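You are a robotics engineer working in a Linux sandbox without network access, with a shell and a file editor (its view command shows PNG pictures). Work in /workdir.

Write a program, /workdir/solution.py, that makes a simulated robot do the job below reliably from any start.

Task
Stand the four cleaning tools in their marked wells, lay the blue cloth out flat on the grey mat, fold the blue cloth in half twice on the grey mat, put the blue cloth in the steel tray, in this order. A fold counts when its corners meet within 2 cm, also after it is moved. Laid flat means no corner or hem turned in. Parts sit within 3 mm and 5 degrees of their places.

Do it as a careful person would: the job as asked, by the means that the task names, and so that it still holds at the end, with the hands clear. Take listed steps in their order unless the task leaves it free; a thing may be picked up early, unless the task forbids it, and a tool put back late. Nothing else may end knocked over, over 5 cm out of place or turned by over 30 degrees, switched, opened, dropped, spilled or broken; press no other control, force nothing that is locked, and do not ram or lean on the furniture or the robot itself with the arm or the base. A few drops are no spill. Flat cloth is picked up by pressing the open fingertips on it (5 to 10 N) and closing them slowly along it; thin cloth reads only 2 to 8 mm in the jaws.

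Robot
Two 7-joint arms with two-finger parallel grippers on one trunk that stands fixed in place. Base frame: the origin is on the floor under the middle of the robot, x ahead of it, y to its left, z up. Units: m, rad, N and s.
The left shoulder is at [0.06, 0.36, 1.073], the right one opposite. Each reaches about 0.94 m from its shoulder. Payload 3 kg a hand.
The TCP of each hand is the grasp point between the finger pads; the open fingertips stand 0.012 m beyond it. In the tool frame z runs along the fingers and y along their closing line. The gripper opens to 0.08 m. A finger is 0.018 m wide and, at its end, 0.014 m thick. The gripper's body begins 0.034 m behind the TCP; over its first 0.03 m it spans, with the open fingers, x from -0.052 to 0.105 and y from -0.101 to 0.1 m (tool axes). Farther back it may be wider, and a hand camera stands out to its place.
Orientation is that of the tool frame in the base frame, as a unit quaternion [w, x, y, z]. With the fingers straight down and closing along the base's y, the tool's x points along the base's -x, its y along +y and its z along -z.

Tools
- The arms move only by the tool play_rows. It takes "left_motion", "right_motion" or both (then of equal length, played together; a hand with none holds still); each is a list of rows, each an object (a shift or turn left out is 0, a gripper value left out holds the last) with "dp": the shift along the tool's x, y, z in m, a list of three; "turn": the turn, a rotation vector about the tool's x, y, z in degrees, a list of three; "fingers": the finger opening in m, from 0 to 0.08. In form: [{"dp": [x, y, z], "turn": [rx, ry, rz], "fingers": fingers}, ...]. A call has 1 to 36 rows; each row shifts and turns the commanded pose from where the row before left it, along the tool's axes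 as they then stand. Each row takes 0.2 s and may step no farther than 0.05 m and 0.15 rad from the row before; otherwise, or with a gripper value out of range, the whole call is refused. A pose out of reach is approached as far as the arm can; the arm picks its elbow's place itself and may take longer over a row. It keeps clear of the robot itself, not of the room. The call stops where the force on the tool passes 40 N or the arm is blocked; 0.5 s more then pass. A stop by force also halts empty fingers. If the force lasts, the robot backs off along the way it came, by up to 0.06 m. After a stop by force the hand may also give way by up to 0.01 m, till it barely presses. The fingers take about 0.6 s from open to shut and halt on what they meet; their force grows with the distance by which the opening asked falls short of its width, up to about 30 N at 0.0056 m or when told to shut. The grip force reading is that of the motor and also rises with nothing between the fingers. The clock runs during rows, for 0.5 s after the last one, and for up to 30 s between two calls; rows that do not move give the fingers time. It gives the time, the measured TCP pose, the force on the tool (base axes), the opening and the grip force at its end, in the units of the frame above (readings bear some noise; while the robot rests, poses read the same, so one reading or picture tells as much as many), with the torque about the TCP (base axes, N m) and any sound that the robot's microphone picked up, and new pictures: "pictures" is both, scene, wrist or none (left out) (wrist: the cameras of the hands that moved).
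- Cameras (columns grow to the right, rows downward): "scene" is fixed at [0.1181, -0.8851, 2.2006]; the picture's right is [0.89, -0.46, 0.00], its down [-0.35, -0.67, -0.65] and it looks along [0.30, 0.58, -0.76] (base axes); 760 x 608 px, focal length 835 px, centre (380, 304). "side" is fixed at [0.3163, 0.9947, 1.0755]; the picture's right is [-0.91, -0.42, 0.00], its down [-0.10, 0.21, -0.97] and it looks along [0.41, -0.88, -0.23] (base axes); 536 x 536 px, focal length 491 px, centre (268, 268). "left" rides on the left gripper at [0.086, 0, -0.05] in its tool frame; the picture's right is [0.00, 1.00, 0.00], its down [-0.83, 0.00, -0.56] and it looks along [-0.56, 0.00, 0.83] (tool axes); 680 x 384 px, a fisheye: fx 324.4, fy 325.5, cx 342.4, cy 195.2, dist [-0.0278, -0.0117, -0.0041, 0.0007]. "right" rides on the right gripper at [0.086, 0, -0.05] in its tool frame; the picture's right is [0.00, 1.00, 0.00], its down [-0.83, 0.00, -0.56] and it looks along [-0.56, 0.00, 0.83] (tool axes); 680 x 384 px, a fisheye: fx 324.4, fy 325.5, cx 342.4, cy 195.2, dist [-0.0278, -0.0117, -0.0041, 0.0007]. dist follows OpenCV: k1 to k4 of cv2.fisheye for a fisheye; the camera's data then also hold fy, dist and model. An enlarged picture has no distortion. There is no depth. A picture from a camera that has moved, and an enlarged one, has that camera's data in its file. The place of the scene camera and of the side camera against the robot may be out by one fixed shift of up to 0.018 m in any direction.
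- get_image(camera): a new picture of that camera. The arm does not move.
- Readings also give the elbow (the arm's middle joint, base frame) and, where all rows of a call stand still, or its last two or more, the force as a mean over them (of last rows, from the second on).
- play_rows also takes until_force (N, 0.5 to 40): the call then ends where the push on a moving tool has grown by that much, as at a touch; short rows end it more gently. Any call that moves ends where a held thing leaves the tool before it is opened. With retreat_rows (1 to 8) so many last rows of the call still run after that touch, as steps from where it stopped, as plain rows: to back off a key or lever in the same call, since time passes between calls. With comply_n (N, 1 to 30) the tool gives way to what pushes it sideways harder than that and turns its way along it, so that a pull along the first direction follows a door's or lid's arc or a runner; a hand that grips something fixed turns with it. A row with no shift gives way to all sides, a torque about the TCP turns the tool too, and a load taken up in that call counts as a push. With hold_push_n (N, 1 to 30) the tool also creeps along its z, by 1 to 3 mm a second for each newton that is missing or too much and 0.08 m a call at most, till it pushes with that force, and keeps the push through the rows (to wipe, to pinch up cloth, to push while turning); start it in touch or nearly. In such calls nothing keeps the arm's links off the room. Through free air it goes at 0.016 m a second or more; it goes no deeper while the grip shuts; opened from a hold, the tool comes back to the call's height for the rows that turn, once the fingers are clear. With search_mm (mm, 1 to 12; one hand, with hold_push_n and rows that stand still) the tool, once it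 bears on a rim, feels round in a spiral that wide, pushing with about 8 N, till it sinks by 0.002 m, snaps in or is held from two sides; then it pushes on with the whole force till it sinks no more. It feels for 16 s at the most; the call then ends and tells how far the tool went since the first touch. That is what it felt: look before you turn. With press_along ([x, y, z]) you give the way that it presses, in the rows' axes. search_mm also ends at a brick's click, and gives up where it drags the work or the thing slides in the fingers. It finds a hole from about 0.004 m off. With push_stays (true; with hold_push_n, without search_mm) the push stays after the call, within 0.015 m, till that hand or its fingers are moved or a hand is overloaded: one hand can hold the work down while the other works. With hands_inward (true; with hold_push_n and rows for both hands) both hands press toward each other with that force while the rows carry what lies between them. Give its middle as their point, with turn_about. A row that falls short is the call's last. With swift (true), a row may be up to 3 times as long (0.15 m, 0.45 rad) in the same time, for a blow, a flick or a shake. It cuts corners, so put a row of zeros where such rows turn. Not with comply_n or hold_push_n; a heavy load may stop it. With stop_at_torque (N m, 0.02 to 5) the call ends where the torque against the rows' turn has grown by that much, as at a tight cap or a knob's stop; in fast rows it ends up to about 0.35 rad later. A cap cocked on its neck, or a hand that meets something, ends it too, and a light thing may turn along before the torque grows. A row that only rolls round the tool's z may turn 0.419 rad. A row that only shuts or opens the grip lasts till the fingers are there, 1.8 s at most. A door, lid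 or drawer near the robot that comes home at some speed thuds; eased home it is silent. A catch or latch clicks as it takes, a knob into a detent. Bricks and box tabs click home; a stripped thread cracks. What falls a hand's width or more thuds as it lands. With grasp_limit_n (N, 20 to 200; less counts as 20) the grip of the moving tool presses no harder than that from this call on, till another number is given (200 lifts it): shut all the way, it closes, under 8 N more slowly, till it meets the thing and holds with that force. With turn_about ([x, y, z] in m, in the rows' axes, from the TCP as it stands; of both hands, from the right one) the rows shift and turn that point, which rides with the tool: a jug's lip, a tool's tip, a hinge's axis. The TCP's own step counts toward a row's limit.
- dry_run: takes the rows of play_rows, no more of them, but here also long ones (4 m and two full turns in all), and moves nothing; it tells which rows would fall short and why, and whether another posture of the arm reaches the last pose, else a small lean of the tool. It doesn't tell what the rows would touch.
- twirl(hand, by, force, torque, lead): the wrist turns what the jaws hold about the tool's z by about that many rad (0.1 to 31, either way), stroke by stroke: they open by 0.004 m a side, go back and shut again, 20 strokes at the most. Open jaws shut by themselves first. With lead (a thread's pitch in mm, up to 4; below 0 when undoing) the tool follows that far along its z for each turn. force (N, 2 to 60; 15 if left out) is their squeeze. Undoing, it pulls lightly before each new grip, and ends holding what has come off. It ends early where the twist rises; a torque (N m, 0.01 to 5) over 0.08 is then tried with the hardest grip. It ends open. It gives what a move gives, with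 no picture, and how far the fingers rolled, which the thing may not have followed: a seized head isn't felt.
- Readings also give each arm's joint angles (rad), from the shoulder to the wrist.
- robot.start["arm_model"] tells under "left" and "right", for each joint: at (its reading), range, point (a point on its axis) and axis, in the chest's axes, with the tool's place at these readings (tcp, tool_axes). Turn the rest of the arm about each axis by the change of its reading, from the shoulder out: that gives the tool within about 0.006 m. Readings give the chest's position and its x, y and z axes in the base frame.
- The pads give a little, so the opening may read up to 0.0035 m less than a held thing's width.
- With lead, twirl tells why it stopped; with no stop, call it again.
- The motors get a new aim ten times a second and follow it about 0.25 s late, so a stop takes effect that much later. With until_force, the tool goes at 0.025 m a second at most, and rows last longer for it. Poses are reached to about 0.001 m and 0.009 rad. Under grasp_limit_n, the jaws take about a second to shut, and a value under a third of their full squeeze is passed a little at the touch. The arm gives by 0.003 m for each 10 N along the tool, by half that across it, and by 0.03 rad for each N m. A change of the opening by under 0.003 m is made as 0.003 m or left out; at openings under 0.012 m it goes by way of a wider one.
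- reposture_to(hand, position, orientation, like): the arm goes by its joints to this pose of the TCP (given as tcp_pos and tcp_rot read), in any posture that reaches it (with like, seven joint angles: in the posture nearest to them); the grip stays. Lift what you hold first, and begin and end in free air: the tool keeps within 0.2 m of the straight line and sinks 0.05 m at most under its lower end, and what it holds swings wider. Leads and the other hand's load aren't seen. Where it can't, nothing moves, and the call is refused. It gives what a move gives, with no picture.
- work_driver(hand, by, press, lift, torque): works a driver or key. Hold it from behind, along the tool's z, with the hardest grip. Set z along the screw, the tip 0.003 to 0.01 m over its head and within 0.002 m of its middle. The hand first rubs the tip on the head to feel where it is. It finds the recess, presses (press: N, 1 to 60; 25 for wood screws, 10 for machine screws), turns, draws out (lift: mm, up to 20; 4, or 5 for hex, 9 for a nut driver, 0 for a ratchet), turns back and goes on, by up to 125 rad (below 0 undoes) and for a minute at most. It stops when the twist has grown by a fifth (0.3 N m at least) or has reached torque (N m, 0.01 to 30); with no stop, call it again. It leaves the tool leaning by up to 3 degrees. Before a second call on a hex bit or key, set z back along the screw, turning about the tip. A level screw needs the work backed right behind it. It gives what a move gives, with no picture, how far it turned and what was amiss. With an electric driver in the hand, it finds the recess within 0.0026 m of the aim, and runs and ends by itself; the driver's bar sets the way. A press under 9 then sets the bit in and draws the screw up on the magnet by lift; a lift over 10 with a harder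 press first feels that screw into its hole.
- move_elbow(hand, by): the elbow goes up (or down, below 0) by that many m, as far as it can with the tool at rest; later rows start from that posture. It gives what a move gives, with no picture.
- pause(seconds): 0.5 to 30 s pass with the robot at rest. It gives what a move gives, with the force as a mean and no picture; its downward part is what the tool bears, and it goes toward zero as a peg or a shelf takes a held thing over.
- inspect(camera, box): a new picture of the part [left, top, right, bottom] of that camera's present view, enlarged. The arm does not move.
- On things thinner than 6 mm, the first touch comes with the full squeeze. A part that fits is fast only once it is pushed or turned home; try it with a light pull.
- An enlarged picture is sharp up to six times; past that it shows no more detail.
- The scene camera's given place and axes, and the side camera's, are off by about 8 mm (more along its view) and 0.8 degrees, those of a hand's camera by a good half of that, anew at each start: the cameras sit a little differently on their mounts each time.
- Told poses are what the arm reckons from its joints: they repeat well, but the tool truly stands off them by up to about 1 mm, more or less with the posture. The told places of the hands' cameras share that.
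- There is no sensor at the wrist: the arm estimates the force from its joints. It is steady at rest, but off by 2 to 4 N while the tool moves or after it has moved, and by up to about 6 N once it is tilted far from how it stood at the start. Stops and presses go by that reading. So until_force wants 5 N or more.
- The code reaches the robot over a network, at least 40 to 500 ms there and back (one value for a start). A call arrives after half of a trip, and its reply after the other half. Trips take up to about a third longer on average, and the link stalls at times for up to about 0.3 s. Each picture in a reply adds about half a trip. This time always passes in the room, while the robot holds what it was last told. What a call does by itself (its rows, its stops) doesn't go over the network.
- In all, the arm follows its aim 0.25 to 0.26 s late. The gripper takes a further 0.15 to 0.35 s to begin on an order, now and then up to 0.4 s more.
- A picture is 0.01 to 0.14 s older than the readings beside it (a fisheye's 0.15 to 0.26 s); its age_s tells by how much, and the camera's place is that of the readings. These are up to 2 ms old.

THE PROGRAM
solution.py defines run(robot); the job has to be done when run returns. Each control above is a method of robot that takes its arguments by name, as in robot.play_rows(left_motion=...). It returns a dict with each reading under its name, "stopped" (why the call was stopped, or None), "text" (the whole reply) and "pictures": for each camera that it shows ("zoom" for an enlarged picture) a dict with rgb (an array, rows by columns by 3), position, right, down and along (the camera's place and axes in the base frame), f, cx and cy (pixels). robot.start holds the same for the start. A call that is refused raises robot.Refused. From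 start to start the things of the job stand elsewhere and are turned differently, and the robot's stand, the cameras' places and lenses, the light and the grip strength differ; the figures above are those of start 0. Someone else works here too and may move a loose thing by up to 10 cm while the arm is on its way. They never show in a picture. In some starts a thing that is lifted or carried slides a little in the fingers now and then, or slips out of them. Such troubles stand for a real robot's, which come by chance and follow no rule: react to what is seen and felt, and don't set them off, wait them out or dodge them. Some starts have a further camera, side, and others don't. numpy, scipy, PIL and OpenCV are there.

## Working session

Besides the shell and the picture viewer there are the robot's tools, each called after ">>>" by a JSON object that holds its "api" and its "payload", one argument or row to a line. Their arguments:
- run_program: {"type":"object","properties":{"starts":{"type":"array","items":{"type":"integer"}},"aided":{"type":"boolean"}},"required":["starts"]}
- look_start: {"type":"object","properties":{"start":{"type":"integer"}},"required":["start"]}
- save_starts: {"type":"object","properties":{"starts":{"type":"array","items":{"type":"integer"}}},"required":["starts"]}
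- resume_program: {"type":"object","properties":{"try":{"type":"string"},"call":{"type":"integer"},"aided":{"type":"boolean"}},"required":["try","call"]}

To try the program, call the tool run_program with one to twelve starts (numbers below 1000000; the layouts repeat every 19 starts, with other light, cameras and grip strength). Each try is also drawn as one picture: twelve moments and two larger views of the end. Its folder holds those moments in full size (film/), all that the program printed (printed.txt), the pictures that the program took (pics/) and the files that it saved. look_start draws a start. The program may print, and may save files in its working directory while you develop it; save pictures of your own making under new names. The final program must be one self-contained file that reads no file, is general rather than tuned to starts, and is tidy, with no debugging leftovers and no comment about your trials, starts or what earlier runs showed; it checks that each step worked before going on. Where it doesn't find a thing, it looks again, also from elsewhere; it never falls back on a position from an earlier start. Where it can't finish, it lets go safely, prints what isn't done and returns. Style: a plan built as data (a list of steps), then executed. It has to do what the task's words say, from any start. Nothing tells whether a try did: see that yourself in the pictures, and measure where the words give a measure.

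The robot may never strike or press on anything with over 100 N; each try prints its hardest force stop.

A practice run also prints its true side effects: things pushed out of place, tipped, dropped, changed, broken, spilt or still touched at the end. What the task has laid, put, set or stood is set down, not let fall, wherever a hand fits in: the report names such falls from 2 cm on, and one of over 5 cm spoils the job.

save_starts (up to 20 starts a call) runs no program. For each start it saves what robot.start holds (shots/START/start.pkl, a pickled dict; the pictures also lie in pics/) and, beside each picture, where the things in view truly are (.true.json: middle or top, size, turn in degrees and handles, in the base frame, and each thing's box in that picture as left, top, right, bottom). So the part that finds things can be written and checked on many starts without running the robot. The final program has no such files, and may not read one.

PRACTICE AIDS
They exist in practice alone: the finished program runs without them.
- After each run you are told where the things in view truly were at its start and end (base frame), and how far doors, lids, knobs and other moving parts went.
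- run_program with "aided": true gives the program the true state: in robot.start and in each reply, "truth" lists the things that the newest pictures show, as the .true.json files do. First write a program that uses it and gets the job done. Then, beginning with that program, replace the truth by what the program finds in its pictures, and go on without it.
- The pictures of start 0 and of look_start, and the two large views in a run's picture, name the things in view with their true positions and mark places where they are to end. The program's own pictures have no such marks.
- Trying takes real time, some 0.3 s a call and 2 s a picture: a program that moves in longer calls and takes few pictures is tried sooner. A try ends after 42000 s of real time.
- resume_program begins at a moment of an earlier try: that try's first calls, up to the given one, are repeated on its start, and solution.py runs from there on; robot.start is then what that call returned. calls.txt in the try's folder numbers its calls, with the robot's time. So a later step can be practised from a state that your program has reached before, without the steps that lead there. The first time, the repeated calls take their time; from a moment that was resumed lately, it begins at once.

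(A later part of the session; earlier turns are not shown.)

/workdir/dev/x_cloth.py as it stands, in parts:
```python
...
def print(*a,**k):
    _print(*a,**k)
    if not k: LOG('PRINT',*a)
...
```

>>> {"api": "run_program", "payload": {
  "starts": [266,267,268,269,270,271,272,273,274,275,276,277]
}}

```text
start 266: the program ran to its end; ended at 465 s after 202 calls; force stops 0; side effects: none; picture: runs/101_start266/film.png
truly, at the start (base frame, m): dust blower middle [0.562, 0.526, 0.797], turned 94.0 degrees; dropper bottle middle [0.863, 0.533, 0.785], turned 16.0 degrees; swab tube middle [0.635, 0.5, 0.789], turned -106.0 degrees; lens brush middle [0.76, 0.489, 0.791], turned -67.0 degrees; blue cloth middle [0.635, -0.203, 0.746], its own corners [[0.568, -0.313, 0.741], [0.723, -0.351, 0.741], [0.626, -0.121, 0.749], [0.561, -0.05, 0.741]], 51% lying open; grey mat top [0.718, 0.165, 0.742], turned -90.0 degrees; steel tray top [0.863, -0.16, 0.744], turned -90.0 degrees; steel tray middle [0.863, -0.16, 0.752], turned -90.0 degrees
truly, at the end (base frame, m): dust blower middle [0.825, 0.395, 0.803], turned 94.0 degrees; dropper bottle middle [0.753, 0.395, 0.791], turned 151.0 degrees; swab tube middle [0.685, 0.395, 0.795], turned -106.0 degrees; lens brush middle [0.622, 0.395, 0.798], turned 24.0 degrees; blue cloth middle [0.861, -0.163, 0.752], its own corners [[0.801, -0.092, 0.745], [0.801, -0.095, 0.746], [0.797, -0.093, 0.747], [0.799, -0.107, 0.748]], 25% lying open; grey mat top [0.718, 0.165, 0.742], turned -90.0 degrees; steel tray top [0.863, -0.16, 0.744], turned -90.0 degrees; thumb nut middle [0.718, 0.698, 0.746], turned 90.0 degrees; steel tray middle [0.863, -0.16, 0.752], turned -90.0 degrees; thumb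 nut middle [0.788, 0.698, 0.746], turned 90.0 degrees
The job is done.

start 267: the program ran to its end; ended at 392 s after 202 calls; force stops 0; side effects: none; picture: runs/101_start267/film.png
truly, at the start (base frame, m): dust blower middle [0.792, 0.562, 0.797], turned 124.0 degrees; dropper bottle middle [0.695, 0.59, 0.785], turned -121.0 degrees; swab tube middle [0.73, 0.542, 0.789], turned -91.0 degrees; lens brush middle [0.694, 0.522, 0.791], turned -84.0 degrees; blue cloth middle [0.565, -0.153, 0.746], its own corners [[0.492, -0.26, 0.741], [0.644, -0.306, 0.741], [0.561, -0.072, 0.749], [0.501, 0.004, 0.741]], 51% lying open; grey mat top [0.668, 0.215, 0.742], turned -90.0 degrees; steel tray top [0.813, -0.11, 0.744], turned -90.0 degrees; thumb nut middle [0.668, 0.748, 0.746], turned 90.0 degrees
truly, at the end (base frame, m): dust blower middle [0.775, 0.445, 0.803], turned 124.0 degrees; dropper bottle middle [0.703, 0.444, 0.791], turned -121.0 degrees; swab tube middle [0.634, 0.444, 0.795], turned -76.0 degrees; lens brush middle [0.573, 0.445, 0.798], turned 6.0 degrees; blue cloth middle [0.811, -0.104, 0.751], its own corners [[0.751, -0.034, 0.745], [0.754, -0.036, 0.746], [0.748, -0.04, 0.747], [0.746, -0.05, 0.748]], 24% lying open; grey mat top [0.668, 0.215, 0.742], turned -90.0 degrees; steel tray top [0.813, -0.11, 0.744], turned -90.0 degrees; steel tray middle [0.813, -0.11, 0.752], turned -90.0 degrees
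The job is done.

start 268: the program ran to its end; ended at 395 s after 201 calls; force stops 0; side effects: none; picture: runs/101_start268/film.png
truly, at the start (base frame, m): dust blower middle [0.591, 0.404, 0.797], turned 59.0 degrees; dropper bottle middle [0.826, 0.402, 0.785], turned -64.0 degrees; swab tube middle [0.75, 0.364, 0.789], turned -91.0 degrees; lens brush middle [0.689, 0.413, 0.791], turned -91.0 degrees; blue cloth middle [0.591, -0.299, 0.746], its own corners [[0.503, -0.394, 0.741], [0.647, -0.462, 0.741], [0.598, -0.218, 0.75], [0.55, -0.134, 0.741]], 50% lying open; grey mat top [0.718, 0.065, 0.742], turned -90.0 degrees; steel tray top [0.863, -0.26, 0.744], turned -90.0 degrees; steel tray middle [0.863, -0.26, 0.752], turned -90.0 degrees
truly, at the end (base frame, m): dust blower middle [0.825, 0.295, 0.803], turned 59.0 degrees; dropper bottle middle [0.752, 0.295, 0.791], turned -34.0 degrees; swab tube middle [0.685, 0.295, 0.795], turned -76.0 degrees; lens brush middle [0.622, 0.295, 0.798], turned -31.0 degrees; blue cloth middle [0.854, -0.258, 0.747], its own corners [[0.791, -0.189, 0.747], [0.794, -0.19, 0.748], [0.794, -0.191, 0.749], [0.795, -0.2, 0.749]], 26% lying open; grey mat top [0.718, 0.065, 0.742], turned -90.0 degrees; steel tray top [0.863, -0.26, 0.744], turned -90.0 degrees; thumb nut middle [0.718, 0.598, 0.746], turned 90.0 degrees; steel tray middle [0.863, -0.26, 0.752], turned -90.0 degrees; thumb nut middle [0.788, 0.598, 0.746], turned 90.0 degrees
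The job is done.

start 269: the program ran to its end; ended at 457 s after 200 calls; force stops 0; side effects: none; picture: runs/101_start269/film.png
truly, at the start (base frame, m): dust blower middle [0.575, 0.518, 0.797], turned 129.0 degrees; dropper bottle middle [0.842, 0.517, 0.785], turned 152.0 degrees; swab tube middle [0.763, 0.512, 0.789], turned -84.0 degrees; lens brush middle [0.635, 0.493, 0.791], turned -96.0 degrees; blue cloth middle [0.601, -0.191, 0.746], its own corners [[0.514, -0.286, 0.741], [0.659, -0.353, 0.741], [0.609, -0.109, 0.749], [0.559, -0.026, 0.741]], 51% lying open; grey mat top [0.718, 0.165, 0.742], turned -90.0 degrees; steel tray top [0.863, -0.16, 0.744], turned -90.0 degrees; steel tray middle [0.863, -0.16, 0.752], turned -90.0 degrees
truly, at the end (base frame, m): dust blower middle [0.826, 0.394, 0.803], turned 129.0 degrees; dropper bottle middle [0.752, 0.395, 0.791], turned 152.0 degrees; swab tube middle [0.684, 0.395, 0.795], turned -83.0 degrees; lens brush middle [0.621, 0.395, 0.798], turned -67.0 degrees; blue cloth middle [0.86, -0.159, 0.752], its own corners [[0.797, -0.093, 0.747], [0.798, -0.093, 0.748], [0.797, -0.093, 0.75], [0.798, -0.104, 0.75]], 25% lying open; grey mat top [0.718, 0.165, 0.742], turned -90.0 degrees; steel tray top [0.863, -0.16, 0.744], turned -90.0 degrees; thumb nut middle [0.718, 0.698, 0.746], turned 90.0 degrees; steel tray middle [0.863, -0.16, 0.752], turned -90.0 degrees; thumb nut middle [0.788, 0.698, 0.746], turned 90.0 degrees
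The job is done.

start 270: the program ran to its end; ended at 414 s after 205 calls; force stops 0; side effects: none; picture: runs/101_start270/film.png
truly, at the start (base frame, m): dust blower middle [0.569, 0.405, 0.797], turned 84.0 degrees; dropper bottle middle [0.563, 0.329, 0.785], turned 33.0 degrees; swab tube middle [0.782, 0.366, 0.789], turned -86.0 degrees; lens brush middle [0.655, 0.413, 0.791], turned -71.0 degrees; blue cloth middle [0.621, -0.3, 0.746], its own corners [[0.561, -0.414, 0.741], [0.718, -0.443, 0.741], [0.607, -0.22, 0.749], [0.539, -0.152, 0.741]], 51% lying open; grey mat top [0.718, 0.065, 0.742], turned -90.0 degrees; steel tray top [0.863, -0.26, 0.744], turned -90.0 degrees; thumb nut middle [0.718, 0.598, 0.746], turned 90.0 degrees; thumb nut middle [0.788, 0.598, 0.746], turned 90.0 degrees; steel tray middle [0.863, -0.26, 0.752], turned -90.0 degrees; leaflet middle [1.024, 0.21, 0.873], turned -90.0 degrees; thumb nut middle [0.858, 0.598, 0.746], turned 90.0 degrees
truly, at the end (base frame, m): dust blower middle [0.825, 0.296, 0.803], turned 84.0 degrees; dropper bottle middle [0.753, 0.296, 0.791], turned 33.0 degrees; swab tube middle [0.685, 0.295, 0.795], turned -86.0 degrees; lens brush middle [0.622, 0.295, 0.798], turned -41.0 degrees; blue cloth middle [0.861, -0.264, 0.753], its own corners [[0.799, -0.2, 0.745], [0.802, -0.2, 0.746], [0.799, -0.193, 0.746], [0.797, -0.206, 0.748]], 24% lying open; grey mat top [0.718, 0.065, 0.742], turned -90.0 degrees; steel tray top [0.863, -0.26, 0.744], turned -90.0 degrees; thumb nut middle [0.718, 0.598, 0.746], turned 90.0 degrees; steel tray middle [0.863, -0.26, 0.752], turned -90.0 degrees; thumb nut middle [0.788, 0.598, 0.746], turned 90.0 degrees
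The job is done.

start 271: the program ran to its end; ended at 453 s after 210 calls; force stops 0; side effects: none; picture: runs/101_start271/film.png
truly, at the start (base frame, m): dust blower middle [0.397, 0.436, 0.797], turned -87.0 degrees; dropper bottle middle [0.773, 0.473, 0.785], turned 68.0 degrees; swab tube middle [0.562, 0.49, 0.789], turned -58.0 degrees; lens brush middle [0.464, 0.42, 0.791], turned -97.0 degrees; blue cloth middle [0.434, -0.216, 0.746], its own corners [[0.364, -0.328, 0.741], [0.521, -0.365, 0.741], [0.426, -0.135, 0.749], [0.362, -0.062, 0.741]], 51% lying open; grey mat top [0.568, 0.115, 0.742], turned -90.0 degrees; steel tray top [0.713, -0.21, 0.744], turned -90.0 degrees; steel tray middle [0.713, -0.21, 0.752], turned -90.0 degrees; thumb nut middle [0.568, 0.648, 0.746], turned 90.0 degrees; thumb nut middle [0.638, 0.648, 0.746], turned 90.0 degrees; thumb nut middle [0.708, 0.648, 0.746], turned 90.0 degrees
truly, at the end (base frame, m): dust blower middle [0.675, 0.345, 0.803], turned -87.0 degrees; dropper bottle middle [0.602, 0.345, 0.791], turned 68.0 degrees; swab tube middle [0.534, 0.345, 0.795], turned -57.0 degrees; lens brush middle [0.472, 0.345, 0.798], turned -82.0 degrees; blue cloth middle [0.714, -0.212, 0.751], its own corners [[0.654, -0.146, 0.745], [0.656, -0.149, 0.746], [0.648, -0.141, 0.747], [0.652, -0.151, 0.748]], 25% lying open; grey mat top [0.568, 0.115, 0.742], turned -90.0 degrees; steel tray top [0.713, -0.21, 0.744], turned -90.0 degrees; thumb nut middle [0.568, 0.648, 0.746], turned 90.0 degrees; steel tray middle [0.713, -0.21, 0.752], turned -90.0 degrees; thumb nut middle [0.638, 0.648, 0.746], turned 90.0 degrees
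The job is done.

start 272: the program ran to its end; ended at 406 s after 196 calls; force stops 0; side effects: none; picture: runs/101_start272/film.png
truly, at the start (base frame, m): dust blower middle [0.577, 0.46, 0.797], turned 70.0 degrees; dropper bottle middle [0.649, 0.496, 0.785], turned -121.0 degrees; swab tube middle [0.854, 0.47, 0.789], turned -86.0 degrees; lens brush middle [0.751, 0.453, 0.791], turned -117.0 degrees; blue cloth middle [0.628, -0.226, 0.746], its own corners [[0.56, -0.337, 0.741], [0.716, -0.374, 0.741], [0.619, -0.144, 0.749], [0.555, -0.073, 0.741]], 52% lying open; grey mat top [0.768, 0.115, 0.742], turned -90.0 degrees; steel tray top [0.913, -0.21, 0.744], turned -90.0 degrees; steel tray middle [0.913, -0.21, 0.752], turned -90.0 degrees
truly, at the end (base frame, m): dust blower middle [0.875, 0.346, 0.803], turned 70.0 degrees; dropper bottle middle [0.802, 0.345, 0.791], turned -61.0 degrees; swab tube middle [0.734, 0.345, 0.795], turned -27.0 degrees; lens brush middle [0.671, 0.345, 0.797], turned -57.0 degrees; blue cloth middle [0.889, -0.21, 0.748], its own corners [[0.823, -0.144, 0.746], [0.828, -0.147, 0.747], [0.827, -0.142, 0.749], [0.826, -0.154, 0.749]], 27% lying open; grey mat top [0.768, 0.115, 0.742], turned -90.0 degrees; steel tray top [0.913, -0.21, 0.744], turned -90.0 degrees; thumb nut middle [0.768, 0.648, 0.746], turned 90.0 degrees; steel tray middle [0.913, -0.21, 0.752], turned -90.0 degrees; thumb nut middle [0.838, 0.648, 0.746], turned 90.0 degrees
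The job is done.

start 273: the program ran to its end; ended at 430 s after 203 calls; force stops 0; side effects: none; picture: runs/101_start273/film.png
truly, at the start (base frame, m): dust blower middle [0.524, 0.376, 0.797], turned -86.0 degrees; dropper bottle middle [0.614, 0.436, 0.785], turned 36.0 degrees; swab tube middle [0.744, 0.397, 0.789], turned -72.0 degrees; lens brush middle [0.681, 0.404, 0.791], turned -58.0 degrees; blue cloth middle [0.537, -0.288, 0.746], its own corners [[0.483, -0.406, 0.741], [0.641, -0.425, 0.741], [0.52, -0.208, 0.749], [0.447, -0.144, 0.741]], 51% lying open; grey mat top [0.618, 0.065, 0.742], turned -90.0 degrees; steel tray top [0.763, -0.26, 0.744], turned -90.0 degrees; thumb nut middle [0.618, 0.598, 0.746], turned 90.0 degrees; thumb nut middle [0.688, 0.598, 0.746], turned 90.0 degrees; thumb nut middle [0.758, 0.598, 0.746], turned 90.0 degrees; steel tray middle [0.763, -0.26, 0.752], turned -90.0 degrees; glass trap chamber middle [0.833, 0.598, 0.775], turned -90.0 degrees; cooling plate middle [0.643, 0.697, 0.745], turned -90.0 degrees; leaflet middle [0.941, 0.214, 0.873], turned -82.0 degrees
truly, at the end (base frame, m): dust blower middle [0.725, 0.295, 0.803], turned -85.0 degrees; dropper bottle middle [0.651, 0.295, 0.791], turned 126.0 degrees; swab tube middle [0.585, 0.295, 0.795], turned -72.0 degrees; lens brush middle [0.522, 0.295, 0.797], turned 2.0 degrees; blue cloth middle [0.764, -0.261, 0.753], its own corners [[0.704, -0.193, 0.745], [0.705, -0.195, 0.746], [0.701, -0.191, 0.747], [0.699, -0.207, 0.748]], 24% lying open; grey mat top [0.618, 0.065, 0.742], turned -90.0 degrees; steel tray top [0.763, -0.26, 0.744], turned -90.0 degrees; thumb nut middle [0.618, 0.598, 0.746],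 turned 90.0 degrees; steel tray middle [0.763, -0.26, 0.752], turned -90.0 degrees; thumb nut middle [0.688, 0.598, 0.746], turned 90.0 degrees
The job is done.

start 274: the program ran to its end; ended at 409 s after 204 calls; force stops 0; side effects: none; picture: runs/101_start274/film.png
truly, at the start (base frame, m): dust blower middle [0.487, 0.431, 0.797], turned 128.0 degrees; dropper bottle middle [0.734, 0.407, 0.785], turned 43.0 degrees; swab tube middle [0.601, 0.435, 0.789], turned -103.0 degrees; lens brush middle [0.631, 0.381, 0.791], turned -92.0 degrees; blue cloth middle [0.497, -0.282, 0.746], its own corners [[0.449, -0.404, 0.741], [0.609, -0.413, 0.741], [0.475, -0.204, 0.749], [0.398, -0.144, 0.741]], 51% lying open; grey mat top [0.618, 0.065, 0.742], turned -90.0 degrees; steel tray top [0.763, -0.26, 0.744], turned -90.0 degrees; steel tray middle [0.763, -0.26, 0.752], turned -90.0 degrees
truly, at the end (base frame, m): dust blower middle [0.725, 0.295, 0.803], turned 128.0 degrees; dropper bottle middle [0.652, 0.296, 0.791], turned 27.0 degrees; swab tube middle [0.584, 0.295, 0.795], turned -103.0 degrees; lens brush middle [0.522, 0.294, 0.797], turned -2.0 degrees; blue cloth middle [0.763, -0.261, 0.752], its own corners [[0.702, -0.196, 0.745], [0.704, -0.2, 0.746], [0.7, -0.191, 0.747], [0.699, -0.203, 0.748]], 25% lying open; grey mat top [0.618, 0.065, 0.742], turned -90.0 degrees; steel tray top [0.763, -0.26, 0.744], turned -90.0 degrees; thumb nut middle [0.618, 0.598, 0.746], turned 90.0 degrees; steel tray middle [0.763, -0.26, 0.752], turned -90.0 degrees; thumb nut middle [0.688, 0.598, 0.746], turned 90.0 degrees
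The job is done.

start 275: the program ran to its end; ended at 453 s after 202 calls; force stops 0; side effects: none; picture: runs/101_start275/film.png
truly, at the start (base frame, m): dust blower middle [0.561, 0.563, 0.797], turned -99.0 degrees; dropper bottle middle [0.784, 0.497, 0.785], turned -113.0 degrees; swab tube middle [0.84, 0.432, 0.789], turned -56.0 degrees; lens brush middle [0.601, 0.491, 0.791], turned -64.0 degrees; blue cloth middle [0.548, -0.184, 0.746], its own corners [[0.459, -0.277, 0.741], [0.601, -0.348, 0.741], [0.558, -0.103, 0.749], [0.511, -0.019, 0.741]], 51% lying open; grey mat top [0.668, 0.165, 0.742], turned -90.0 degrees; steel tray top [0.813, -0.16, 0.744], turned -90.0 degrees; steel tray middle [0.813, -0.16, 0.752], turned -90.0 degrees
truly, at the end (base frame, m): dust blower middle [0.775, 0.395, 0.803], turned -98.0 degrees; dropper bottle middle [0.701, 0.395, 0.791], turned -114.0 degrees; swab tube middle [0.635, 0.395, 0.795], turned -56.0 degrees; lens brush middle [0.572, 0.395, 0.798], turned -18.0 degrees; blue cloth middle [0.808, -0.165, 0.749], its own corners [[0.748, -0.096, 0.745], [0.751, -0.099, 0.746], [0.747, -0.092, 0.747], [0.749, -0.104, 0.748]], 27% lying open; grey mat top [0.668, 0.165, 0.742], turned -90.0 degrees; steel tray top [0.813, -0.16, 0.744], turned -90.0 degrees; thumb nut middle [0.668, 0.698, 0.746], turned 90.0 degrees; steel tray middle [0.813, -0.16, 0.752], turned -90.0 degrees; thumb nut middle [0.738, 0.698, 0.746], turned 90.0 degrees
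The job is done.

start 276: the program ran to its end; ended at 395 s after 202 calls; force stops 0; side effects: none; picture: runs/101_start276/film.png
truly, at the start (base frame, m): dust blower middle [0.597, 0.4, 0.797], turned 75.0 degrees; dropper bottle middle [0.857, 0.387, 0.785], turned -101.0 degrees; swab tube middle [0.799, 0.416, 0.789], turned -81.0 degrees; lens brush middle [0.753, 0.367, 0.791], turned -70.0 degrees; blue cloth middle [0.597, -0.276, 0.746], its own corners [[0.547, -0.396, 0.741], [0.706, -0.41, 0.741], [0.577, -0.198, 0.75], [0.503, -0.135, 0.741]], 51% lying open; grey mat top [0.718, 0.065, 0.742], turned -90.0 degrees; steel tray top [0.863, -0.26, 0.744], turned -90.0 degrees; thumb nut middle [0.718, 0.598, 0.746], turned 90.0 degrees; steel tray middle [0.863, -0.26, 0.752], turned -90.0 degrees; thumb nut middle [0.788, 0.598, 0.746], turned 90.0 degrees
truly, at the end (base frame, m): dust blower middle [0.825, 0.295, 0.803], turned 73.0 degrees; dropper bottle middle [0.753, 0.296, 0.791], turned 34.0 degrees; swab tube middle [0.684, 0.295, 0.795], turned -65.0 degrees; lens brush middle [0.622, 0.296, 0.798], turned 20.0 degrees; blue cloth middle [0.862, -0.262, 0.753], its own corners [[0.803, -0.191, 0.745], [0.804, -0.194, 0.746], [0.8, -0.192, 0.747], [0.801, -0.204, 0.748]], 25% lying open; grey mat top [0.718, 0.065, 0.742], turned -90.0 degrees; steel tray top [0.863, -0.26, 0.744], turned -90.0 degrees; thumb nut middle [0.718, 0.598, 0.746], turned 90.0 degrees; steel tray middle [0.863, -0.26, 0.752], turned -90.0 degrees
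The job is done.

start 277: the program ran to its end; ended at 539 s after 261 calls; force stops 0; side effects: none; picture: runs/101_start277/film.png
truly, at the start (base frame, m): dust blower middle [0.499, 0.408, 0.797], turned 115.0 degrees; dropper bottle middle [0.567, 0.418, 0.785], turned 75.0 degrees; swab tube middle [0.844, 0.401, 0.789], turned -60.0 degrees; lens brush middle [0.719, 0.486, 0.791], turned -106.0 degrees; blue cloth middle [0.551, -0.213, 0.746], its own corners [[0.476, -0.318, 0.741], [0.627, -0.367, 0.741], [0.552, -0.127, 0.746], [0.489, -0.054, 0.743]], 51% lying open; grey mat top [0.668, 0.115, 0.742], turned -90.0 degrees; steel tray top [0.813, -0.21, 0.744], turned -90.0 degrees; steel tray middle [0.813, -0.21, 0.752], turned -90.0 degrees
truly, at the end (base frame, m): dust blower middle [0.775, 0.346, 0.803], turned 114.0 degrees; dropper bottle middle [0.702, 0.345, 0.791], turned -126.0 degrees; swab tube middle [0.634, 0.346, 0.795], turned -60.0 degrees; lens brush middle [0.572, 0.345, 0.798], turned -106.0 degrees; blue cloth middle [0.811, -0.212, 0.75], its own corners [[0.753, -0.145, 0.745], [0.753, -0.148, 0.746], [0.746, -0.143, 0.747], [0.745, -0.156, 0.748]], 26% lying open; grey mat top [0.668, 0.115, 0.742], turned -90.0 degrees; steel tray top [0.813, -0.21, 0.744], turned -90.0 degrees; thumb nut middle [0.668, 0.648, 0.746], turned 90.0 degrees; steel tray middle [0.813, -0.21, 0.752], turned -90.0 degrees; thumb nut middle [0.738, 0.648, 0.746], turned 90.0 degrees
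Trouble: stopped in row 3 (left hand): the held thing left the tool; the commanded pose is now the measured one
Trouble: stopped in row 3 (left hand): the held thing left the tool; the commanded pose is now the measured one
The job is done.
```

```bash
cd /workdir; cmp solution.py dev/final_101.py && cmp solution.py runs/101_start277/solution.py && echo same; grep -nE "open\(|pickle|truth|LOG|sleep|print\(" solution.py; python3 - <<'E'
import numpy as np, itertools
# start: mat, tools (x, y), cloth corners, as the reply gave them
D={266:((.718,.165),[(.825,.395),(.753,.395),(.685,.395),(.622,.395)],[[.801,-.092,.745],[.801,-.095,.746],[.797,-.093,.747],[.799,-.107,.748]]),
267:((.668,.215),[(.775,.445),(.703,.444),(.634,.444),(.573,.445)],[[.751,-.034,.745],[.754,-.036,.746],[.748,-.04,.747],[.746,-.05,.748]]),
268:((.718,.065),[(.825,.295),(.752,.295),(.685,.295),(.622,.295)],[[.791,-.189,.747],[.794,-.19,.748],[.794,-.191,.749],[.795,-.2,.749]]),
269:((.718,.165),[(.826,.394),(.752,.395),(.684,.395),(.621,.395)],[[.797,-.093,.747],[.798,-.093,.748],[.797,-.093,.75],[.798,-.104,.75]]),
270:((.718,.065),[(.825,.296),(.753,.296),(.685,.295),(.622,.295)],[[.799,-.2,.745],[.802,-.2,.746],[.799,-.193,.746],[.797,-.206,.748]]),
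271:((.568,.115),[(.675,.345),(.602,.345),(.534,.345),(.472,.345)],[[.654,-.146,.745],[.656,-.149,.746],[.648,-.141,.747],[.652,-.151,.748]]),
272:((.768,.115),[(.875,.346),(.802,.345),(.734,.345),(.671,.345)],[[.823,-.144,.746],[.828,-.147,.747],[.827,-.142,.749],[.826,-.154,.749]]),
273:((.618,.065),[(.725,.295),(.651,.295),(.585,.295),(.522,.295)],[[.704,-.193,.745],[.705,-.195,.746],[.701,-.191,.747],[.699,-.207,.748]]),
274:((.618,.065),[(.725,.295),(.652,.296),(.584,.295),(.522,.294)],[[.702,-.196,.745],[.704,-.2,.746],[.7,-.191,.747],[.699,-.203,.748]]),
275:((.668,.165),[(.775,.395),(.701,.395),(.635,.395),(.572,.395)],[[.748,-.096,.745],[.751,-.099,.746],[.747,-.092,.747],[.749,-.104,.748]]),
276:((.718,.065),[(.825,.295),(.753,.296),(.684,.295),(.622,.296)],[[.803,-.191,.745],[.804,-.194,.746],[.8,-.192,.747],[.801,-.204,.748]]),
277:((.668,.115),[(.775,.346),(.702,.345),(.634,.346),(.572,.345)],[[.753,-.145,.745],[.753,-.148,.746],[.746,-.143,.747],[.745,-.156,.748]])}
for k,(m,T,C) in D.items():
    W=np.array(m)+[(x,.23) for x in(.1075,.0335,-.034,-.0955)]; C=np.array(C)
    print(k,'tools off %.1f mm'%(1e3*np.linalg.norm(np.array(T)-W,axis=1).max()),'corner gap %.0f mm'%(1e3*max(np.linalg.norm(a-b) for a,b in itertools.combinations(C,2))))
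import cv2
ims=[cv2.resize(cv2.imread(f'runs/101_start{k}/film.png')[600:,640:],(320,200)) for k in D]
cv2.imwrite('dev/o.jpg',np.vstack([np.hstack(ims[i:i+4]) for i in (0,4,8)]))
E
```

```text
same
1750:        print("Trouble:", trouble)
1767:        print("Not done:", step.goal)
1769:        print("The job is done.")
266 tools off 1.5 mm corner gap 15 mm
267 tools off 1.8 mm corner gap 17 mm
268 tools off 1.0 mm corner gap 12 mm
269 tools off 1.5 mm corner gap 11 mm
270 tools off 1.8 mm corner gap 13 mm
271 tools off 0.5 mm corner gap 11 mm
272 tools off 1.5 mm corner gap 12 mm
273 tools off 1.0 mm corner gap 16 mm
274 tools off 1.1 mm corner gap 12 mm
275 tools off 1.0 mm corner gap 12 mm
276 tools off 1.8 mm corner gap 13 mm
277 tools off 1.1 mm corner gap 14 mm
```

View /workdir/runs/101_start277/film.png

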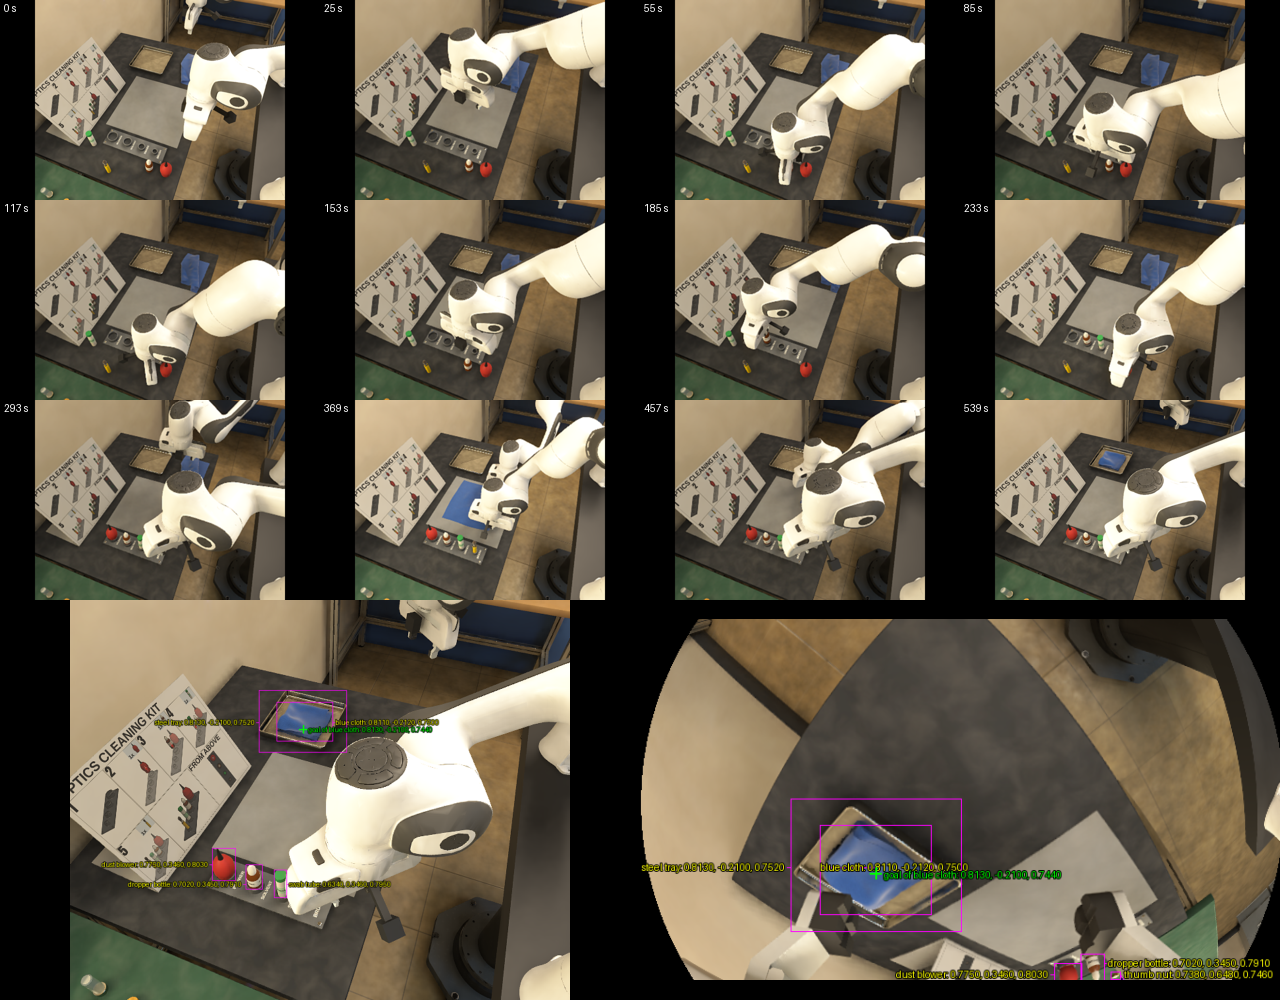

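View /workdir/dev/o.jpg

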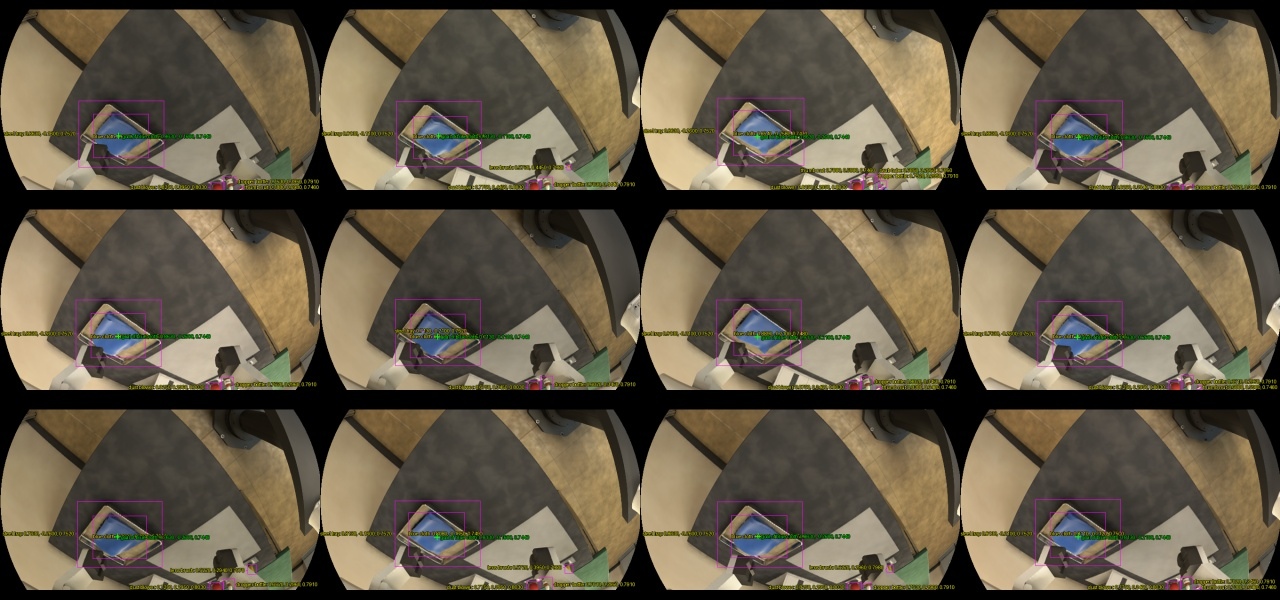

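```bash
cd /workdir && cmp solution.py dev/final_101.py && echo "identical to tested build" && python3 -c "import ast;ast.parse(open('solution.py').read());print('parses')" && wc -l solution.py && grep -nE "open\(|pickle|truth|imwrite|np\.load|np\.save" solution.py; ls -dt /workdir/*/ | head; ls -t /workdir/tries 2>/dev/null | head -14
```

```text
identical to tested build
parses
1769 solution.py
/workdir/runs/
/workdir/dev/
/workdir/shots/
/workdir/pics/
/workdir/start0/
```

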